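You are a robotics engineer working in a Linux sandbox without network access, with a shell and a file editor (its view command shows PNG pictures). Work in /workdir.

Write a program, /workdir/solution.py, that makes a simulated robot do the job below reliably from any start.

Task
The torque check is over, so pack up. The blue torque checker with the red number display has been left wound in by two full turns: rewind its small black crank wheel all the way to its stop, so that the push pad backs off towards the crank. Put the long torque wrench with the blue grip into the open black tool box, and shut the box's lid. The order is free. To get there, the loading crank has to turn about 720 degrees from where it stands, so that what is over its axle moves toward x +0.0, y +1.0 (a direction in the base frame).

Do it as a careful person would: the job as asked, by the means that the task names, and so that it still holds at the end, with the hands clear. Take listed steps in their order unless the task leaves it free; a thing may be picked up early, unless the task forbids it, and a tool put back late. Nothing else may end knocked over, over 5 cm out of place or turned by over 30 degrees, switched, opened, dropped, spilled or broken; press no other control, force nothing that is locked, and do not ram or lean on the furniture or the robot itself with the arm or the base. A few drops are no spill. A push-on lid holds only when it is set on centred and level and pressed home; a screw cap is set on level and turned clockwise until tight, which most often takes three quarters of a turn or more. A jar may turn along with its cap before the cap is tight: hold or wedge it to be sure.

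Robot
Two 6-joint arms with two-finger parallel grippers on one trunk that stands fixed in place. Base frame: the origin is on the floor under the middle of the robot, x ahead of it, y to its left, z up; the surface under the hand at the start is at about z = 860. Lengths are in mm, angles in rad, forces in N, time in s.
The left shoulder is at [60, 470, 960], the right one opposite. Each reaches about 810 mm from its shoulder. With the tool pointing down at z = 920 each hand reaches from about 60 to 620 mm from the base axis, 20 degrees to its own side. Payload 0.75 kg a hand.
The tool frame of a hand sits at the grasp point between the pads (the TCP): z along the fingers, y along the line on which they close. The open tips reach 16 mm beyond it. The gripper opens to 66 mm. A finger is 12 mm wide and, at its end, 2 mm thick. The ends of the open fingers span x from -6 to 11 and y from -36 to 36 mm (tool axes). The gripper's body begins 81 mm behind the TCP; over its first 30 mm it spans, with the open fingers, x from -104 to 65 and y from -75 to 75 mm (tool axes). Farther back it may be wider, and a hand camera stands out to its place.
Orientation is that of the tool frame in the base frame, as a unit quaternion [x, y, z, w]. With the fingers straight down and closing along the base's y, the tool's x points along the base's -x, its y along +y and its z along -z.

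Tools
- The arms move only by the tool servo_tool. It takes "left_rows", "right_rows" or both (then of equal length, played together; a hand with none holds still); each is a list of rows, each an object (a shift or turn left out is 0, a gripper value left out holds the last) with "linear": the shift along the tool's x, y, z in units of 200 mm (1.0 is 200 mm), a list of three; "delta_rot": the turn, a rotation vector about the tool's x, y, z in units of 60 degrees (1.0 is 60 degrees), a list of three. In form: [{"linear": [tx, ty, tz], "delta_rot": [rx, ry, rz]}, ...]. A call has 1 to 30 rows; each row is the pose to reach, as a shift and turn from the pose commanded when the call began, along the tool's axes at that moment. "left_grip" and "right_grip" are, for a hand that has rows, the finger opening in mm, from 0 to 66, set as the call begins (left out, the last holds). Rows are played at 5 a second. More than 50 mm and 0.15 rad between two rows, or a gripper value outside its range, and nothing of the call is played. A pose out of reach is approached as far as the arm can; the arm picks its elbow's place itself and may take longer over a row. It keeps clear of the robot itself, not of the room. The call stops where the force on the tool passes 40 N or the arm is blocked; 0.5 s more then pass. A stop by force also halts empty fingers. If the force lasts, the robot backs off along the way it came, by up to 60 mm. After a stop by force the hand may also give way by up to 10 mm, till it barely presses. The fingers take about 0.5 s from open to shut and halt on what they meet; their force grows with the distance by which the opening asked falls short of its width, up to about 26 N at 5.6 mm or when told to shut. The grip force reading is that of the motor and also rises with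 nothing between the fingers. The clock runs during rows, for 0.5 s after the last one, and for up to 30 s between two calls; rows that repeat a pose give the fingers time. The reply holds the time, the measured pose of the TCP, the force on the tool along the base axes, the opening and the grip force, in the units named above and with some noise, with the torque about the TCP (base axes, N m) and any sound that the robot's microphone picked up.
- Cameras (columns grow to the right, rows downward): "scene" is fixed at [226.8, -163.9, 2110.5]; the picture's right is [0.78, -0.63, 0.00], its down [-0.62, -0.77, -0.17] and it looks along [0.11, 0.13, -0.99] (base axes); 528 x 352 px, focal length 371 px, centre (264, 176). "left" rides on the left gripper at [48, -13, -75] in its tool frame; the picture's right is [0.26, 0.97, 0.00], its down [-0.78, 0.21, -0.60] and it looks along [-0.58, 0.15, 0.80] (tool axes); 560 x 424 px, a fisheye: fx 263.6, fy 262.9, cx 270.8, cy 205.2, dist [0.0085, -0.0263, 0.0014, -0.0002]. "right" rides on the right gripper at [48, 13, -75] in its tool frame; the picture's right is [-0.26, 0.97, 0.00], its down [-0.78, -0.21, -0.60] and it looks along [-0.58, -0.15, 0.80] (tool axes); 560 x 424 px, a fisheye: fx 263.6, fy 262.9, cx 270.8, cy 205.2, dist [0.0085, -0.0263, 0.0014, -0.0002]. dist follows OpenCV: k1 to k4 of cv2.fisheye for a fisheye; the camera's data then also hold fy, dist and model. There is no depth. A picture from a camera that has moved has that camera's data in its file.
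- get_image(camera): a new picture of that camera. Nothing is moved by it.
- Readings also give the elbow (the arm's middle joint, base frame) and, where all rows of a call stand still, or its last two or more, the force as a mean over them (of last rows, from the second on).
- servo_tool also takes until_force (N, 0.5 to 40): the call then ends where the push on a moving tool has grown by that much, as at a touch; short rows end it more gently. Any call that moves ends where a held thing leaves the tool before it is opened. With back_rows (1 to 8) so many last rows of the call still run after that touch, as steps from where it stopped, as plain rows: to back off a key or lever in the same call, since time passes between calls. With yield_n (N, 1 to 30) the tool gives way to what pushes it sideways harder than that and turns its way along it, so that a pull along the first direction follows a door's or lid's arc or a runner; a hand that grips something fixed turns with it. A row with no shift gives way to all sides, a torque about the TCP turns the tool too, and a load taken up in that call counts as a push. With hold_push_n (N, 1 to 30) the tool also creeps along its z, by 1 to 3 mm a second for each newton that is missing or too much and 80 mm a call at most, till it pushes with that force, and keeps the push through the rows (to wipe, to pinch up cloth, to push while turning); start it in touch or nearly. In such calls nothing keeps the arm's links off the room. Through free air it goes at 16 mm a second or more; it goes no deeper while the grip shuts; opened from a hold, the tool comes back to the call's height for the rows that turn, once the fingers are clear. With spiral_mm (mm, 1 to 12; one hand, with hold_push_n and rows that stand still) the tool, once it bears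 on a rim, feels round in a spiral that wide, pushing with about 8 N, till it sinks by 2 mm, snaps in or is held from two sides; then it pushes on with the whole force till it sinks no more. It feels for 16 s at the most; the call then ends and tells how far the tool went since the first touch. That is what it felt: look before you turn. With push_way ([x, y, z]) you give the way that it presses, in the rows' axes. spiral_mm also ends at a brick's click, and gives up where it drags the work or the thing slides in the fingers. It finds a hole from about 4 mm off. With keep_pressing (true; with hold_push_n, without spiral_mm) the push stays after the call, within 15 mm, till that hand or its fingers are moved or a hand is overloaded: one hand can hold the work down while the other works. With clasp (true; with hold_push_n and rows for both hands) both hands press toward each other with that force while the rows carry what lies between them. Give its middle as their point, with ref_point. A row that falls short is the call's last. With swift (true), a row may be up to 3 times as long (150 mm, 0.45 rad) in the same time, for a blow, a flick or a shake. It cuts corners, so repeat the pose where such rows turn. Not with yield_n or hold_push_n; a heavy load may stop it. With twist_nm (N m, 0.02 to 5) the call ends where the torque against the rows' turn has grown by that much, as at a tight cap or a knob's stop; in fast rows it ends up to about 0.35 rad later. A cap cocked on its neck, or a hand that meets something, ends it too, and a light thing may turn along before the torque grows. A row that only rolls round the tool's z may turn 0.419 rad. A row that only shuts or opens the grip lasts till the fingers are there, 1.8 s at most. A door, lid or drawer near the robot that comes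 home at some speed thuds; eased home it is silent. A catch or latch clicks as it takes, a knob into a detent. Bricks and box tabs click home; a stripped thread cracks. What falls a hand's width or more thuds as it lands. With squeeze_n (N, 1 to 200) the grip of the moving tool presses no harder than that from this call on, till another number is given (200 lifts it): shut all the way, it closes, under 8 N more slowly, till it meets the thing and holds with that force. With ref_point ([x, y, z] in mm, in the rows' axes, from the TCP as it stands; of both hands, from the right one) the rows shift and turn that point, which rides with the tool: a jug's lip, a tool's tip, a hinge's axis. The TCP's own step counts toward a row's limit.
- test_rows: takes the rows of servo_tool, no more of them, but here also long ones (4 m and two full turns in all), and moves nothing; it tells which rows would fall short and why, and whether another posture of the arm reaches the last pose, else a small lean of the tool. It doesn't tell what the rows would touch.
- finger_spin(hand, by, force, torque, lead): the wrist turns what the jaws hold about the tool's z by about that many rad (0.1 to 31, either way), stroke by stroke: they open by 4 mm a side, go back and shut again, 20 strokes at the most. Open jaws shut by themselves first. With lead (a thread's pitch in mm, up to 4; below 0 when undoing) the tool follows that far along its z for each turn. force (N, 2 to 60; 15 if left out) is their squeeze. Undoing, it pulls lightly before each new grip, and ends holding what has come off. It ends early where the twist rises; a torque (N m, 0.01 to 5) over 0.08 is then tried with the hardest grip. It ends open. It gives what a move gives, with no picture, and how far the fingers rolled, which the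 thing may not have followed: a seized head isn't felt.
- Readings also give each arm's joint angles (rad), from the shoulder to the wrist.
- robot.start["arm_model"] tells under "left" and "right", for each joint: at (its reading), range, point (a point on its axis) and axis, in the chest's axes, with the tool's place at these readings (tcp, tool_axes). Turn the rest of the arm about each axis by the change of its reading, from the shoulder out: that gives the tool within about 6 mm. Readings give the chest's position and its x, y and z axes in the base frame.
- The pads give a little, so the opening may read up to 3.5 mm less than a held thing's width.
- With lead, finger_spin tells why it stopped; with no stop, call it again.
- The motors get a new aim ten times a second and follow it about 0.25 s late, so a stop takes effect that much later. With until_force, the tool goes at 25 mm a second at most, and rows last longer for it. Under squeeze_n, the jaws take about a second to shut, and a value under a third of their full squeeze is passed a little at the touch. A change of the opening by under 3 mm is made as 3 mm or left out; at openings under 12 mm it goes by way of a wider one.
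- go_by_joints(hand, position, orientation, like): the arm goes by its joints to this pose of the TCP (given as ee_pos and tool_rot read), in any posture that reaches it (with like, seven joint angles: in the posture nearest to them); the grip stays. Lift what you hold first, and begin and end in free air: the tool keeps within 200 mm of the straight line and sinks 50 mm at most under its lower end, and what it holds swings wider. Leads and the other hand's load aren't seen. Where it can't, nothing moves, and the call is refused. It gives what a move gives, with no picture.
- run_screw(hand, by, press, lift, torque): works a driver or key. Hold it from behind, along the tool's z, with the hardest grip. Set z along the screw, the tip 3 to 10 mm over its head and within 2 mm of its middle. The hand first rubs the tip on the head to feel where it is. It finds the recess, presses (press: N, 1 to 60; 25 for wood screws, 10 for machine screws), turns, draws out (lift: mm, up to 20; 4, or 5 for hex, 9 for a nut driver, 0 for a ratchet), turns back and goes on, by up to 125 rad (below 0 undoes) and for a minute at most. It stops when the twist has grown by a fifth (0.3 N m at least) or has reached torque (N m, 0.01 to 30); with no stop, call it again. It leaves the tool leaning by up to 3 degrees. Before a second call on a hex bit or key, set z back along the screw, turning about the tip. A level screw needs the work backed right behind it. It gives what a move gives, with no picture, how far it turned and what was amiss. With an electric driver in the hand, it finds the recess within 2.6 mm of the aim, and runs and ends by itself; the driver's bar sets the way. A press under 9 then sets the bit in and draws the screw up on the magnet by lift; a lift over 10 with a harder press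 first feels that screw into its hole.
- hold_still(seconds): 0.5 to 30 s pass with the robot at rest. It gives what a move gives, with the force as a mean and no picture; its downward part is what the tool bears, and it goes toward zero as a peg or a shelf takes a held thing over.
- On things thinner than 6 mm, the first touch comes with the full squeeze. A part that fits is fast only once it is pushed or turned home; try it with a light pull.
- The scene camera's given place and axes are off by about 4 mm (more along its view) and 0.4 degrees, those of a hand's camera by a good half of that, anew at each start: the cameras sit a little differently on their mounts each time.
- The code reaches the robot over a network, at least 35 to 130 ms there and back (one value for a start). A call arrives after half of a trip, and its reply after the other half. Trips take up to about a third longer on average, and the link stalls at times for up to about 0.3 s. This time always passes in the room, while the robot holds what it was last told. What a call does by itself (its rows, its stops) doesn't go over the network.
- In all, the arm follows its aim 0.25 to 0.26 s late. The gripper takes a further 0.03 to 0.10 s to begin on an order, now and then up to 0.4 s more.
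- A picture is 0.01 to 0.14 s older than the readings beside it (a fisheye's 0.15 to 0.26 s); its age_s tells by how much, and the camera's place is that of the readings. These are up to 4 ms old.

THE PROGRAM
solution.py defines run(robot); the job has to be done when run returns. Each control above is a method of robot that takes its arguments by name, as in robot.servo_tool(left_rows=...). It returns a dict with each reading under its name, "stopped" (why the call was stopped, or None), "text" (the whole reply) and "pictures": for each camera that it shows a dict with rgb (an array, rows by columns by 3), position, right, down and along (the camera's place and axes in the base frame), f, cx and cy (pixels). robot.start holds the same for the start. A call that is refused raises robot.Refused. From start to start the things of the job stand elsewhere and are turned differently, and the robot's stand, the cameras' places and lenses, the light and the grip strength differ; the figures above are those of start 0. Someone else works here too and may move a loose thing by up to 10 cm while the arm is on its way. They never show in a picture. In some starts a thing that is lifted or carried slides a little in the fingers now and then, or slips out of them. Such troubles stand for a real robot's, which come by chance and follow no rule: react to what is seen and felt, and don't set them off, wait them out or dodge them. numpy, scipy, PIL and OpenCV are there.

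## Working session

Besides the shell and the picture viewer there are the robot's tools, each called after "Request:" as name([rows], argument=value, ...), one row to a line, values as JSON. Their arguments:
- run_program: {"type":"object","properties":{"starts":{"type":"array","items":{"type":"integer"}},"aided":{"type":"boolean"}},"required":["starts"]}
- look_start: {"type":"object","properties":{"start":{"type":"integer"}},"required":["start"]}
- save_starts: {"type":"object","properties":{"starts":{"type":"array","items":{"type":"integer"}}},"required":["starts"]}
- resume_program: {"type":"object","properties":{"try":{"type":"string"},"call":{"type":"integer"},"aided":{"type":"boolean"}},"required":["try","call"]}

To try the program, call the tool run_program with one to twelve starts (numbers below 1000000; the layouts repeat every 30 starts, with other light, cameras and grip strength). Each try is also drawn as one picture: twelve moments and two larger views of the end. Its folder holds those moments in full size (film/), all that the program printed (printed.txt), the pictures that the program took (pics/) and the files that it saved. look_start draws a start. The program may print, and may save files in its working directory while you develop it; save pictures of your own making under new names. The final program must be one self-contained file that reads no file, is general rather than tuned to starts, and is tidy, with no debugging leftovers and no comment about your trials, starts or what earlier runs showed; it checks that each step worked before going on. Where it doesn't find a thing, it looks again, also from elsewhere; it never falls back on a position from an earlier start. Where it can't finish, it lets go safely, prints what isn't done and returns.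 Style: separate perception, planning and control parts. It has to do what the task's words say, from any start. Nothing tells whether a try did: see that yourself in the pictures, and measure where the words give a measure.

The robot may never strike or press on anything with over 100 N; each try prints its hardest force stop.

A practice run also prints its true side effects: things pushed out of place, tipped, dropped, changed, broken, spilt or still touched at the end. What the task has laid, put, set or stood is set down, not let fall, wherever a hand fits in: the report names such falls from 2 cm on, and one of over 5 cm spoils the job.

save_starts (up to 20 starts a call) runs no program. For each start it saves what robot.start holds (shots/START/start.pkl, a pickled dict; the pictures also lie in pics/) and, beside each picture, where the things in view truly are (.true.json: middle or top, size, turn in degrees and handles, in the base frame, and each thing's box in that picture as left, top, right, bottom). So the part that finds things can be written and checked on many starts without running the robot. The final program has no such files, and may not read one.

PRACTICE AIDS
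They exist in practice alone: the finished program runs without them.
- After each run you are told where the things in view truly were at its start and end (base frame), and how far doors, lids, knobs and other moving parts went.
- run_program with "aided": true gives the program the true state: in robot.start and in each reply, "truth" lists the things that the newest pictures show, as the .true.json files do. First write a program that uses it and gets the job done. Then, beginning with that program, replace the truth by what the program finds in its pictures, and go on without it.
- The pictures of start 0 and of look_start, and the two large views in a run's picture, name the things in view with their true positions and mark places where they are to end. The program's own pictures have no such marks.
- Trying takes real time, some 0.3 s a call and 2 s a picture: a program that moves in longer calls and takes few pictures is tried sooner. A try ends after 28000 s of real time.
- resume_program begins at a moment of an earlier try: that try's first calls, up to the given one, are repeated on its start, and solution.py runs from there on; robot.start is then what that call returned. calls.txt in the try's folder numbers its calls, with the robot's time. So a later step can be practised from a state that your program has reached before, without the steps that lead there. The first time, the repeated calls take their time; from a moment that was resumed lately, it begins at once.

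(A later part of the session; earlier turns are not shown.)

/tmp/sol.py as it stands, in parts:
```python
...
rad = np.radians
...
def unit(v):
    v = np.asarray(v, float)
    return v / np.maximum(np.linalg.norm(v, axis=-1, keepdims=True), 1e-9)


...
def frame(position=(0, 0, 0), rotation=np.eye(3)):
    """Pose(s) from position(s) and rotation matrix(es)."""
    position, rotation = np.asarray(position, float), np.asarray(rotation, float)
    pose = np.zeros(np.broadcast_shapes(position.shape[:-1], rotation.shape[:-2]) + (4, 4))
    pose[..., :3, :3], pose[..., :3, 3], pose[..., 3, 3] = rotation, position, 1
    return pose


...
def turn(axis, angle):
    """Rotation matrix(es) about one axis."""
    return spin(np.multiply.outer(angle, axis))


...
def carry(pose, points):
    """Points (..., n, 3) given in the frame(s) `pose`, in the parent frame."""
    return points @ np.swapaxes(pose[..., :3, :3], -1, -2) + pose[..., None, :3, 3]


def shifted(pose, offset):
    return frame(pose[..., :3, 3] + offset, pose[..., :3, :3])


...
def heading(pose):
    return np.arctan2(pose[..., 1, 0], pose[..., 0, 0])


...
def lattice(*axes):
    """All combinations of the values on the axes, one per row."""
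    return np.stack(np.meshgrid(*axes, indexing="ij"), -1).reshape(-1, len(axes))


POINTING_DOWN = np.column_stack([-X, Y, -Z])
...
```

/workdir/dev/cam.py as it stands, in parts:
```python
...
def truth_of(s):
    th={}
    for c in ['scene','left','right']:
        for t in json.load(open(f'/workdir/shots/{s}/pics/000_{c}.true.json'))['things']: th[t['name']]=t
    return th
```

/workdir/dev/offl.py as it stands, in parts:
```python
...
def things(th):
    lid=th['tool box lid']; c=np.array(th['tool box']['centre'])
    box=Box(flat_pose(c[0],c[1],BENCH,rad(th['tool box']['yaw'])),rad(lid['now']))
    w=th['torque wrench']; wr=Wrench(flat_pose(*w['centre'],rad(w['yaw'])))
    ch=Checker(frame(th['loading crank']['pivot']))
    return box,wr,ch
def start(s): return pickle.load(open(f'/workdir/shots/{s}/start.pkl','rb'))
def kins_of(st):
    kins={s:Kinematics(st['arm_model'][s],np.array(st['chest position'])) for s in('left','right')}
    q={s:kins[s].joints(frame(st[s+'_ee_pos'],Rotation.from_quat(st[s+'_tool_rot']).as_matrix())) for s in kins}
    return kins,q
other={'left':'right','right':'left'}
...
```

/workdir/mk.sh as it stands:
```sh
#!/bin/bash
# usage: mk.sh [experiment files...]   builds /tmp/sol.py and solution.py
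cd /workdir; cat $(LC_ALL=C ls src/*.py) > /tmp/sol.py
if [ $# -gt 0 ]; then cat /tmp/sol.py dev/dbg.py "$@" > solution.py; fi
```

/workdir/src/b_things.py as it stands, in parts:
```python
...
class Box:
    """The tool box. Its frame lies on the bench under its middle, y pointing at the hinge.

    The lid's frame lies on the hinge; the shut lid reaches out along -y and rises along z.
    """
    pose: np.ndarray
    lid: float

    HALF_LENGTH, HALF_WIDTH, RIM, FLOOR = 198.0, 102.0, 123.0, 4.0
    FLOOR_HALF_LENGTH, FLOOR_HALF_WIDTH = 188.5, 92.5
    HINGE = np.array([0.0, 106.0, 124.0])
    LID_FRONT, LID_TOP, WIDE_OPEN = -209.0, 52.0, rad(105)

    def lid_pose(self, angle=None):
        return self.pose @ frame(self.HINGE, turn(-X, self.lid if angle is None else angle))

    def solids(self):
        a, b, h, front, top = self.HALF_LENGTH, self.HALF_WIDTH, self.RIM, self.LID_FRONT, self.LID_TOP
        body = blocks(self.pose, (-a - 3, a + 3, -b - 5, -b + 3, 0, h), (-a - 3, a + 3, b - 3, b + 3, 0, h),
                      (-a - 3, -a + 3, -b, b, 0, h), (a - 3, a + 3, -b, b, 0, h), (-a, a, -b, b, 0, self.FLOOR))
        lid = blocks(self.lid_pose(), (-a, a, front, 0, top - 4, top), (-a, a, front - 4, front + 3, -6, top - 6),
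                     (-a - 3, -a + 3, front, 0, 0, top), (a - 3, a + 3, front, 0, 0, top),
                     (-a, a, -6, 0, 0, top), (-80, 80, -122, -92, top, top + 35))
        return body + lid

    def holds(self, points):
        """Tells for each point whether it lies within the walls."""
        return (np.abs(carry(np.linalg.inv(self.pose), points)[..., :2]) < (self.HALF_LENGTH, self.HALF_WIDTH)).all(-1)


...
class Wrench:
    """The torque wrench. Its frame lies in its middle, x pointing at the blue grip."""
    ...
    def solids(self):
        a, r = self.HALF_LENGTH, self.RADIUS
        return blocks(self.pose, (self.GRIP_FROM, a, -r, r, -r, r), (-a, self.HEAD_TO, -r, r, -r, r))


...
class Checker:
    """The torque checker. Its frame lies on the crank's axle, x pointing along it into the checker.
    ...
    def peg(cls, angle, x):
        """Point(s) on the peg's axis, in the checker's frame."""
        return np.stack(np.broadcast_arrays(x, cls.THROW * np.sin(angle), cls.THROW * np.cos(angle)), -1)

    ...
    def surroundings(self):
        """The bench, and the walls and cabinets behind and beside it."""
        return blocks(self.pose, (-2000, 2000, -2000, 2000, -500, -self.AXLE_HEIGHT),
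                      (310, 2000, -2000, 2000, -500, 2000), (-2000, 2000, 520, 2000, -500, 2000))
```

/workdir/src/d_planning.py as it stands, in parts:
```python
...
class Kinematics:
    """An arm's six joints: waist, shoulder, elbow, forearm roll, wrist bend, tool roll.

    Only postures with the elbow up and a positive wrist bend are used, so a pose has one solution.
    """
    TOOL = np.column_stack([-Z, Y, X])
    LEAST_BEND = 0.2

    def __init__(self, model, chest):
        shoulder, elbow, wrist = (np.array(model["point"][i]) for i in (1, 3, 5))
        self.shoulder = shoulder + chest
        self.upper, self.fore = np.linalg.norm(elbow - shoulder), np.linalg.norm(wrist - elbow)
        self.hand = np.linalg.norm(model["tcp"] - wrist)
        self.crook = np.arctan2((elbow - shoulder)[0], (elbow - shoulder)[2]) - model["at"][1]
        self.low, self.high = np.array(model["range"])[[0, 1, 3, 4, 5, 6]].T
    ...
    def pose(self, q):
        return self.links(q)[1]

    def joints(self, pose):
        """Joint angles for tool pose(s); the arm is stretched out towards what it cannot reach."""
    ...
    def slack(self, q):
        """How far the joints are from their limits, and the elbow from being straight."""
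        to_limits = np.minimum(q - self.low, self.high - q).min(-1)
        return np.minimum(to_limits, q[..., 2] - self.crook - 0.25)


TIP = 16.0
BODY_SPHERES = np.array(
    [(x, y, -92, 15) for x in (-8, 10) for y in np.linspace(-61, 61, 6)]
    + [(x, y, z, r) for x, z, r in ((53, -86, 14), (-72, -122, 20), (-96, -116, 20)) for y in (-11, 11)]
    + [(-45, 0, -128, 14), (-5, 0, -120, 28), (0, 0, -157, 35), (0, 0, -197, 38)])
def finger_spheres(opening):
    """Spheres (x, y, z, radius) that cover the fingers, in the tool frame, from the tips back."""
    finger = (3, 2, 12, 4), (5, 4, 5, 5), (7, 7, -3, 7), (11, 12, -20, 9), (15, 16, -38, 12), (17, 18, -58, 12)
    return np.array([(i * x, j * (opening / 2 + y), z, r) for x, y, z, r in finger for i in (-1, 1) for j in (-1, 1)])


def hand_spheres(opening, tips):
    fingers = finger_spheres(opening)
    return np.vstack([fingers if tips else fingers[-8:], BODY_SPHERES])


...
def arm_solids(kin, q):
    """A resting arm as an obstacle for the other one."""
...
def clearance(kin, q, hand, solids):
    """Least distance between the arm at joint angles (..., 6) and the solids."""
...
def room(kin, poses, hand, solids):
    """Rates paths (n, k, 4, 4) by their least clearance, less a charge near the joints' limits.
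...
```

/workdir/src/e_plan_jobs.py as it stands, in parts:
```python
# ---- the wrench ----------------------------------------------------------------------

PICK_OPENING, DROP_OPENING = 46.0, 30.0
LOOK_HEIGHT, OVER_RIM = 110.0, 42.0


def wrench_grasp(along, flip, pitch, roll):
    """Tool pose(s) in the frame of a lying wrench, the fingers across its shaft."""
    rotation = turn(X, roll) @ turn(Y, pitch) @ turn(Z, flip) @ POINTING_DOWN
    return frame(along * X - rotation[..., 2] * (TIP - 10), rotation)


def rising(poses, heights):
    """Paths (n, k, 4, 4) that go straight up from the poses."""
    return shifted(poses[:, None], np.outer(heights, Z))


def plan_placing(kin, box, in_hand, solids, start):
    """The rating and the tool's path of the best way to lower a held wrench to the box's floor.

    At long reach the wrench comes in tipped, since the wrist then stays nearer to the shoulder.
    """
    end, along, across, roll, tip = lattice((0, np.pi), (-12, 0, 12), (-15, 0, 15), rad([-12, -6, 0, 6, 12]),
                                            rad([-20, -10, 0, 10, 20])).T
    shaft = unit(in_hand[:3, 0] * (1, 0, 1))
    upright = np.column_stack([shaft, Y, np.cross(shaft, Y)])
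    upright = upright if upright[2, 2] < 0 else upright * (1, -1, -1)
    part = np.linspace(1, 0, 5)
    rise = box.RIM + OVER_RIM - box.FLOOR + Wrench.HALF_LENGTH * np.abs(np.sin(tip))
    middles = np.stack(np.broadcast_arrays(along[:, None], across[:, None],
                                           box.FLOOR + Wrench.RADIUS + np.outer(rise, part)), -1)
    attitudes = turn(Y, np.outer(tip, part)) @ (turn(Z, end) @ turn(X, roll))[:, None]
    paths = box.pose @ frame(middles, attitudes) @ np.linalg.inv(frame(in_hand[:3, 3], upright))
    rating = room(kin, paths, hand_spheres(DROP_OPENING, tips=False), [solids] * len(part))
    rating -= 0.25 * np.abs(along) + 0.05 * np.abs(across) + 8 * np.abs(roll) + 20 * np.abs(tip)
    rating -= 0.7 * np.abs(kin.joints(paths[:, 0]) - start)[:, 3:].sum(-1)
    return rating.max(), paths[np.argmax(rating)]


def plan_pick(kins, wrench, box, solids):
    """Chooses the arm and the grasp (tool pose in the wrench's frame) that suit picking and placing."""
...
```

View /workdir/v/m0.png

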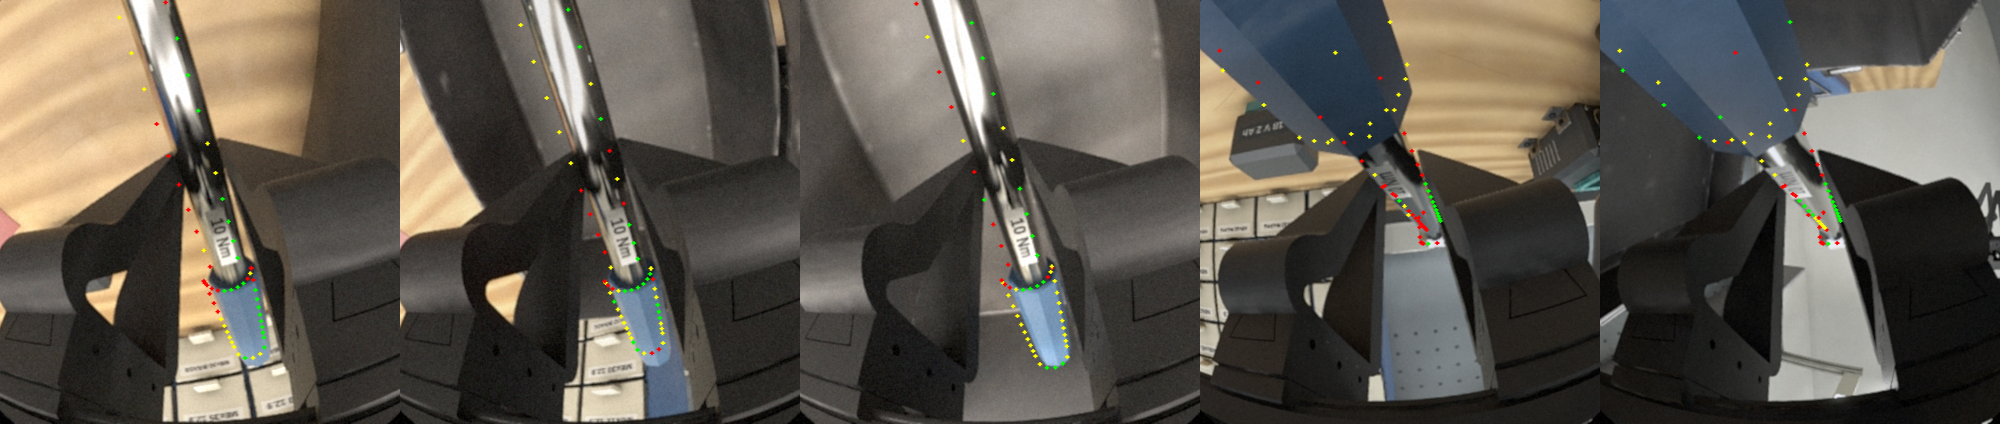

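```bash
cd /workdir && python3 - <<'EOF'
p='src/d_planning.py'; s=open(p).read()
s=s.replace("q[..., 2] - self.crook - 0.25)","q[..., 2] - self.crook - self.LEAST_ELBOW)").replace("LEAST_BEND = 0.2","LEAST_BEND, LEAST_ELBOW = 0.2, 0.5")
open(p,'w').write(s)
open('src/e_plan_jobs.py','w').write('''

# ---- the wrench ----------------------------------------------------------------------

PICK_OPENING, DROP_OPENING = 50.0, 30.0
LOOK_HEIGHT, OVER_RIM = 110.0, 45.0


def wrench_grasp(flip, pitch, roll):
    """Tool pose(s) in the frame of a lying wrench, the fingers across its shaft where it balances."""
    rotation = turn(X, roll) @ turn(Y, pitch) @ turn(Z, flip) @ POINTING_DOWN
    return frame(Wrench.BALANCE * X - rotation[..., 2] * (TIP - 10), rotation)


def rising(poses, heights):
    """Paths (n, k, 4, 4) that go straight up from the poses."""
    return shifted(poses[:, None], np.outer(heights, Z))


def unrolled(in_hand):
    """The held wrench's pose in the tool frame, rolled about its shaft so that the hand is above it."""
    shaft = unit(in_hand[:3, 0] * (1, 0, 1))
    upright = np.column_stack([shaft, Y, np.cross(shaft, Y)])
    return frame(in_hand[:3, 3], upright if upright[2, 2] < 0 else upright * (1, -1, -1))


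def plan_placing(kin, box, in_hand, solids, start):
    """The rating and the tool's path of the best way to lower a held wrench to the box's floor.

    It may come in tipped and level out inside, which leaves more room at its ends and shortens the reach.
    """
    end, across, roll, tip = lattice((0, np.pi), (-24, -12, 0, 12, 24), rad([-12, -6, 0, 6, 12]),
                                     rad([-30, -22, -14, 0, 14, 22, 30])).T
    rest, half = box.FLOOR + Wrench.RADIUS, Wrench.HALF_LENGTH
    low_end_inset, low_end_height, part = np.array([(22, box.RIM + OVER_RIM, 1), (22, box.RIM - 25, 1), (8, rest + 45, 0.8),
                                                    (0, rest + 30, 0.3), (0, rest + 25, 0), (0, rest, 0)]).T
    tips = np.outer(tip, part)
    middles = np.broadcast_arrays(np.sign(tip)[:, None] * (half - low_end_inset - half * np.cos(tips)), across[:, None],
                                  low_end_height + half * np.abs(np.sin(tips)))
    attitudes = turn(Y, tips) @ (turn(Z, end) @ turn(X, roll))[:, None]
    paths = box.pose @ frame(np.stack(middles, -1), attitudes) @ np.linalg.inv(unrolled(in_hand))
    rating = room(kin, paths, hand_spheres(DROP_OPENING, tips=False), [solids] * len(part))
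    rating -= 0.05 * np.abs(across) + 8 * np.abs(roll) + 14 * np.abs(np.abs(tip) - rad(12))
    rating -= 0.7 * np.abs(kin.joints(paths[:, 0]) - start)[:, 3:].sum(-1)
    return rating.max(), paths[np.argmax(rating)]


def rated_grasps(kin, wrench, solids):
    """The arm's grasps of a lying wrench, each as (rating, tool pose in the wrench's frame, joints when lifted)."""
    rolls, hand = rad(np.arange(-28, 29, 7)), hand_spheres(PICK_OPENING, tips=False)
    for flip, pitch in lattice((0, np.pi), rad(np.arange(-40, 41, 8))):
        grasps = wrench_grasp(flip, pitch, rolls)
        paths = rising(wrench.pose @ grasps, (0, 40, LOOK_HEIGHT))
        rating = room(kin, paths, hand, [solids + wrench.solids()] * 3) - 22 * np.abs(rolls)
        best = np.argmax(rating)
        if rating[best] > -5:
            lifted = kin.joints(paths[best, -1])
            yield rating[best] - 9 * abs(pitch) - 0.7 * abs(lifted[5]) - 0.5 * flip, grasps[best], lifted


def plan_pick(kins, wrench, box, solids):
    """The rating, arm and grasp that best suit taking the wrench from where it lies to the box."""
    plans = [(-np.inf, None, None)]
    for side, kin in kins.items():
        for picking, grasp, lifted in rated_grasps(kin, wrench, solids[side]):
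            placing, _ = plan_placing(kin, box, np.linalg.inv(grasp), solids[side], lifted)
            plans.append((0.6 * min(picking, placing) + 0.2 * (picking + placing), side, grasp))
    return max(plans, key=lambda plan: plan[0])


# ---- the lid -------------------------------------------------------------------------

LID_GAP, LID_FALLS_FROM, LID_TIPPED = 30.0, rad(70), rad(48)


def resting_on_lid(spots, rotations):
    """Tool poses in the lid's frame at which the shut fingers, turned as given, bear on its top at the spots."""
    poses = frame(spots - TIP * rotations[..., 2], rotations)
    fingers = finger_spheres(0)
    x, y, z = np.moveaxis(carry(poses, fingers[:, :3]), -1, 0)
    beside = np.maximum(np.maximum(Box.LID_FRONT - y, np.abs(x) - Box.HALF_LENGTH), 0)
    below = np.where(beside < fingers[:, 3], np.sqrt(np.abs(fingers[:, 3] ** 2 - beside ** 2)) - z, -np.inf)
    return shifted(poses, (Box.LID_TOP + below.max(-1))[..., None] * Z)


def hand_attitudes(tilts):
    """Rotations of a hand that is tilted from pointing down, to all sides and rolled all ways, and their tilts."""
    tilt, bearing, roll = lattice(rad(tilts), rad(np.arange(0, 360, 20)), rad(np.arange(0, 360, 45))).T
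    return turn(Z, bearing) @ turn(Y, tilt) @ turn(Z, roll - bearing) @ POINTING_DOWN, tilt


def lid_stroke(box, spot, rotations, angles):
    """Paths that start clear of the lid and bear on a spot of its top at each angle; the hand keeps its attitude."""
    lids = box.lid_pose(angles)
    holds = resting_on_lid(spot, np.swapaxes(lids[:, :3, :3], 1, 2) @ rotations[:, None])
    return np.concatenate([lids[0] @ shifted(holds[:, :1], LID_GAP * Z), lids @ holds], 1)


def plan_tipping(kins, joints, box, solids):
    """The rating, arm and path that best tip the lid forward from behind, till its weight takes it down."""
    angles = np.linspace(box.lid, min(box.lid - 0.2, LID_TIPPED), 6)
    rotations, tilt = hand_attitudes(np.arange(0, 121, 15))
    swept = [replace(box, lid=angle).solids()[Box.BODY_SOLIDS:] for angle in np.linspace(0, angles[-1], 5)]
    plans = []
    for side, kin in kins.items():
        around = [solids[side] + replace(box, lid=angle).solids() + (sum(swept, []) if angle < LID_FALLS_FROM else [])
                  for angle in (box.lid, *angles)]
        for along, radius in lattice((-160, -110, 0, 110, 160), (150, 170)):
            paths = lid_stroke(box, np.array([along, -radius, 0]), rotations, angles)
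            rating = room(kin, paths, BODY_SPHERES, around) - 3 * tilt - 0.025 * abs(along)
            rating -= 0.7 * np.abs(kin.joints(paths[:, 0]) - joints[side])[:, 3:].sum(-1)
            rating -= 0.06 * np.linalg.norm(np.diff(paths[:, 1:, :3, 3], axis=1), axis=-1).sum(-1)
            plans.append((rating.max(), side, paths[np.argmax(rating)]))
    return max(plans, key=lambda plan: plan[0])


def plan_pressing(kins, joints, box, solids):
    """The rating, arm and path (over the lid, then on it) that best press the lid's front into its catch."""
    rotations, tilt = hand_attitudes(np.arange(0, 61, 10))
    shut, plans = replace(box, lid=0.0), []
    for side, kin in kins.items():
        for along in (-130, -65, 0, 65, 130):
            paths = lid_stroke(shut, np.array([along, Box.LID_FRONT + 30, 0]), rotations, np.zeros(1))
            paths[:, 0, 2, 3] += -Box.LID_FRONT * np.sin(box.lid)
            rating = room(kin, paths, BODY_SPHERES, [solids[side] + shut.solids()] * 2) - 14 * tilt - 0.03 * abs(along)
            rating -= 0.7 * np.abs(kin.joints(paths[:, 0]) - joints[side])[:, 3:].sum(-1)
            plans.append((rating.max(), side, paths[np.argmax(rating)]))
    return max(plans, key=lambda plan: plan[0])


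# ---- the crank -----------------------------------------------------------------------

GRIP_AT, LOOK_DEPTH = -43.0, -75.0


def peg_hold(checker, attitude, angle, depth):
    """Tool pose(s) with the peg `depth` in from the fingertips; `attitude` is the hand's rotation in the checker's frame."""
    inward = unit(attitude[..., 2] * (0, 1, 1))
    return checker.pose @ frame(Checker.peg(angle, GRIP_AT) + inward * (np.asarray(depth) - TIP)[..., None], attitude)


def plan_cranking(kins, checker, solids):
    """The rating, arm and attitude that best take the peg round; leaning keeps the fingertips off the bench."""
    lean, pitch, flip = lattice(rad(np.arange(20, 56, 5)), rad([0, 10, 20, 30]), (0, np.pi)).T
    attitudes = turn(X, -lean) @ turn(Y, -pitch) @ turn(Z, flip) @ POINTING_DOWN
    angles = rad(np.r_[0, np.arange(0, 360, 30)])
    paths = peg_hold(checker, attitudes[:, None], angles, np.r_[LOOK_DEPTH, np.full(12, 20.0)])
    plans = []
    for side, kin in kins.items():
        hand = np.vstack([BODY_SPHERES, finger_spheres(24)[-4:]])
        rating = room(kin, paths, hand, [solids[side] + checker.solids(with_crank=False)] * len(angles))
        rating -= 25 * np.abs(lean - rad(35)) + 20 * np.abs(pitch - rad(10)) + 3 * flip
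        plans.append((rating.max(), side, attitudes[np.argmax(rating)]))
    return max(plans, key=lambda plan: plan[0])
''')
p='src/b_things.py'; s=open(p).read()
s=s.replace("WIDE_OPEN = -209.0, 52.0, rad(105)\n","WIDE_OPEN = -209.0, 52.0, rad(105)\n    BODY_SOLIDS = 5\n")
open(p,'w').write(s)
EOF
./mk.sh; cd dev; cat > t_plan.py <<'EOF'
from offl import *
what=sys.argv[1]
tl=lambda P: int(np.degrees(np.arccos(-P[2,2])))
for s in map(int,sys.argv[2:]):
    st=start(s); box,wr,ch=things(truth_of(s)); kins,q=kins_of(st)
    fixed={sd:ch.solids()+ch.surroundings()+arm_solids(kins[other[sd]],q[other[sd]]) for sd in kins}
    sol={sd:fixed[sd]+box.solids() for sd in kins}
    t=time.time(); out=[s,box.pose[:2,3].round(),int(np.degrees(heading(box.pose)))]
    if 'w' in what:
        r,side,g=plan_pick(kins,wr,box,sol); out+=['pick %.0f'%r,side]
        if side:
            K=kins[side]; inh=np.linalg.inv(g); up=shifted(wr.pose@g,Z*LOOK_HEIGHT); rt,path=plan_placing(K,box,inh,sol[side],K.joints(up))
            out+=[g[:3,2],'place %.0f'%rt,'tip %.0f'%np.degrees(np.arcsin((path[0]@inh)[2,0]))]
            if np.isfinite(rt): out+=['cl %.0f elbow %.2f'%(clearance(K,K.joints(path),hand_spheres(30,False),sol[side]).min(),(K.joints(path)[:,2]-K.crook).min())]
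    if 'l' in what:
        r,side,p=plan_tipping(kins,q,box,fixed); K=kins[side]; out+=['tip %.0f'%r,side[0],tl(p[0]),(np.linalg.inv(box.lid_pose())@p[1])[:3,3].round(),'len %.0f el %.2f'%(np.linalg.norm(p[-1,:3,3]-p[1,:3,3]),(K.joints(p)[:,2]-K.crook).min())]
        r,side,p=plan_pressing(kins,q,replace(box,lid=0.04),fixed); out+=['| press %.0f'%r,side[0],tl(p[0])]
    if 'c' in what:
        sh=replace(box,lid=0.0); r,side,a=plan_cranking(kins,ch,{sd:ch.surroundings()+arm_solids(kins[other[sd]],q[other[sd]])+sh.solids() for sd in kins}); out+=['| crank %.0f'%r,side[0],int(np.degrees(np.arctan2(-a[1,2],-a[2,2]))),int(np.degrees(np.arcsin(a[0,2]))),a[0,0]<0]
    print(*out,'t %.1f'%(time.time()-t))
EOF
python3 t_plan.py w $(seq 0 19) > /tmp/a.txt & python3 t_plan.py lc $(seq 0 19) > /tmp/b.txt; wait; cat /tmp/a.txt /tmp/b.txt
```

```text
0 [ 447. -216.] -18 pick 22 right [ 0.    0.12 -0.99] place 22 tip 14 cl 23 elbow 0.89 t 0.5
1 [421. -66.] -74 pick 20 right [ 0.53  0.   -0.85] place 21 tip 14 cl 23 elbow 0.86 t 0.3
2 [406.  97.] 85 pick 16 right [ 0.64  0.   -0.77] place 16 tip 30 cl 23 elbow 0.72 t 0.1
3 [329.  70.] -89 pick 12 right [ 0.41 -0.22 -0.89] place 19 tip 22 cl 23 elbow 0.74 t 0.2
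4 [440.   9.] 91 pick 10 right [-0.53  0.   -0.85] place 9 tip -22 cl 17 elbow 0.70 t 0.2
5 [464. 134.] -103 pick -24 right [-0.64  0.09 -0.76] place -29 tip -22 cl -15 elbow 0.58 t 0.1
6 [404. 151.] -101 pick 2 right [-0.64  0.   -0.77] place 7 tip -22 cl 18 elbow 0.63 t 0.1
7 [395. -60.] -97 pick 22 right [-0.14  0.   -0.99] place 21 tip -14 cl 23 elbow 0.81 t 0.4
8 [424. 110.] -88 pick 1 right [-0.64  0.   -0.77] place 9 tip -30 cl 23 elbow 0.58 t 0.1
9 [383. 160.] 82 pick -5 right [-0.64 -0.19 -0.74] place 9 tip -22 cl 23 elbow 0.54 t 0.1
10 [470. -84.] 79 pick 14 right [-0.41  0.   -0.91] place 13 tip -14 cl 18 elbow 0.87 t 0.2
11 [319. 112.] 89 pick 20 right [ 0.53  0.   -0.85] place 20 tip 22 cl 23 elbow 0.73 t 0.2
12 [414.  20.] -89 pick 19 right [-0.41  0.   -0.91] place 20 tip -22 cl 23 elbow 0.78 t 0.2
13 [411.   2.] -86 pick 20 right [-0.41  0.   -0.91] place 19 tip -14 cl 23 elbow 0.69 t 0.2
14 [363. -80.] -89 pick 22 right [ 0.  0. -1.] place 22 tip -14 cl 23 elbow 0.85 t 0.5
15 [431. 106.] -98 pick 0 right [ 0.64  0.19 -0.74] place 4 tip 22 cl 18 elbow 0.59 t 0.1
16 [ 456. -112.] -35 pick 15 right [ 0.53  0.   -0.85] place 14 tip 0 cl 23 elbow 0.65 t 0.2
17 [388. 107.] 85 pick 16 right [ 0.64  0.   -0.77] place 15 tip 22 cl 23 elbow 0.69 t 0.2
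18 [431. -70.] 58 pick 21 right [ 0.  0. -1.] place 20 tip -22 cl 23 elbow 0.72 t 0.2
19 [415. -48.] -89 pick 22 right [-0.28  0.   -0.96] place 21 tip -14 cl 23 elbow 0.79 t 0.3
0 [ 447. -216.] -18 tip 10 l 75 [-117. -158.   67.] len 153 el 1.00 | press 28 r 0 | crank 28 l 35 10 True t 0.6/workdir/dev/t_plan.py:3: RuntimeWarning: invalid value encountered in arccos
  tl=lambda P: int(np.degrees(np.arccos(-P[2,2])))
Traceback (most recent call last):
  File "/workdir/dev/t_plan.py", line 17, in <module>
    r,side,p=plan_pressing(kins,q,replace(box,lid=0.04),fixed); out+=['| press %.0f'%r,side[0],tl(p[0])]
                                                                                               ~~^^^^^^
  File "/workdir/dev/t_plan.py", line 3, in <lambda>
    tl=lambda P: int(np.degrees(np.arccos(-P[2,2])))
                 ~~~^^^^^^^^^^^^^^^^^^^^^^^^^^^^^^^^
ValueError: cannot convert float NaN to integer
```

```bash
cd /workdir; cut -c1-420 runs/007_start5/log.txt | sed -n 5,14p; cat runs/007_start5/printed.txt | tail -5; cd dev; python3 - <<'EOF'
from offl import *
st=start(5); kins,q=kins_of(st); K=kins['right']; print(K.upper,K.fore,K.hand,K.crook,K.low,K.high)
EOF
```

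```text
over t 26.8 p [ 473.2  114.8 1095.4] lag [0. 0. 0.] o 15.4 F [7.9 8.4 4.3] W [480.0, 118.0, 1103.0] -103.0 25 [1022.0, 1185.0] lid 105.0 [464.0, 134.0] ['stops so far: 1, the hardest at 40 N', 'stopped in row 1 (right hand): the force on the tool passed its limit at 40 N (the readings are from after the stop); the commanded pose is now the measured one']
 lower t 28.6 p [ 474.3  113.6 1060.4] lag [ 0.9 -0.8  5.6] o 15.4 F [4.8 3.5 4.2] W [481.0, 117.0, 1068.0] -103.0 22 [994.0, 1141.0] lid 105.0 [464.0, 134.0] ['stops so far: 1, the hardest at 40 N']
 lower t 30.6 p [ 474.1  114.8 1003.6] lag [ 1.7 -0.3  3.3] o 15.4 F [-7.3 -9.4 -4.4] W [481.0, 118.0, 1009.0] -103.0 17 [950.0, 1068.0] lid 105.0 [464.0, 134.0] ['stops so far: 1, the hardest at 40 N']
 lower t 32.6 p [474.3 116.5 957.1] lag [0. 0. 0.] o 15.4 F [ 6.6  9.5 -1. ] W [481.0, 121.0, 962.0] -103.0 13 [915.0, 1008.0] lid 105.0 [464.0, 134.0] ['stops so far: 2, the hardest at 40 N', 'stopped in row 7 (right hand): the force on the tool passed its limit at 40 N (the readings are from after the stop); the commanded pose is now the measured one']
 low 15 t 34.6 p [475.6 115.  949.6] lag [0. 0. 0.] o 15.4 F [11.  15.2  1.1] W [482.0, 119.0, 954.0] -103.0 12 [911.0, 996.0] lid 105.0 [464.0, 134.0] ['stops so far: 3, the hardest at 40 N', 'stopped in row 7 (right hand): the force on the tool passed its limit at 40 N (the readings are from after the stop); the commanded pose is now the measured one']
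 low 5 t 36.7 p [477.5 115.3 942.7] lag [0. 0. 0.] o 15.4 F [6.1 9.5 1.6] W [484.0, 120.0, 946.0] -103.0 12 [906.0, 987.0] lid 105.0 [464.0, 134.0] ['stops so far: 4, the hardest at 40 N', 'stopped in row 8 (right hand): the force on the tool passed its limit at 40 N (the readings are from after the stop); the commanded pose is now the measured one']
 low -3 t 38.8 p [477.8 116.1 928. ] lag [0. 0. 0.] o 15.4 F [ 4.2  5.  -0.7] W [484.0, 120.0, 931.0] -103.0 11 [893.0, 969.0] lid 105.0 [464.0, 134.0] ['stops so far: 5, the hardest at 40 N', 'stopped in row 8 (right hand): the force on the tool passed its limit at 40 N (the readings are from after the stop); the commanded pose is now the measured one']
 low -10 t 40.9 p [477.2 116.  910.9] lag [0. 0. 0.] o 15.4 F [ 0.4  0.1 -1.7] W [484.0, 120.0, 914.0] -103.0 10 [878.0, 950.0] lid 105.0 [464.0, 134.0] ['stops so far: 6, the hardest at 40 N', 'stopped in row 8 (right hand): the force on the tool passed its limit at 40 N (the readings are from after the stop); the commanded pose is now the measured one']
open t 42.2 p [477.2 116.  911. ] lag [0.  0.  0.1] o 30.4 F [ -8.6 -11.2  -3.3] W [489.0, 123.0, 877.0] -103.0 0 [864.0, 890.0] lid 105.0 [464.0, 134.0] ['stops so far: 6, the hardest at 40 N']
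out t 43.6 p [476.1 116.9 936. ] lag [0. 0. 0.] o 30.4 F [-10.2 -11.6   0.5] W [489.0, 123.0, 877.0] -103.0 0 [864.0, 890.0] lid 105.0 [464.0, 134.0] ['stops so far: 7, the hardest at 40 N', 'stopped in row 4 (right hand): the force on the tool passed its limit at 40 N (the readings are from after the stop); the commanded pose is now the measured one']
  File "solution.py", line 576, in travel
    route = plan_route(self.kin, self.joints, self.kin.joints(goal), hand, solids)
  File "solution.py", line 350, in plan_route
    raise Trouble("there is no free way for the arm")
<run_path>.Trouble: there is no free way for the arm
305.80987557631295 299.9738321920764 199.70400596883377 0.19590278153350274 [-3.05 -1.82  0.03 -3.05  0.2  -3.05] [3.05 1.22 3.11 3.05 2.2  3.05]
```

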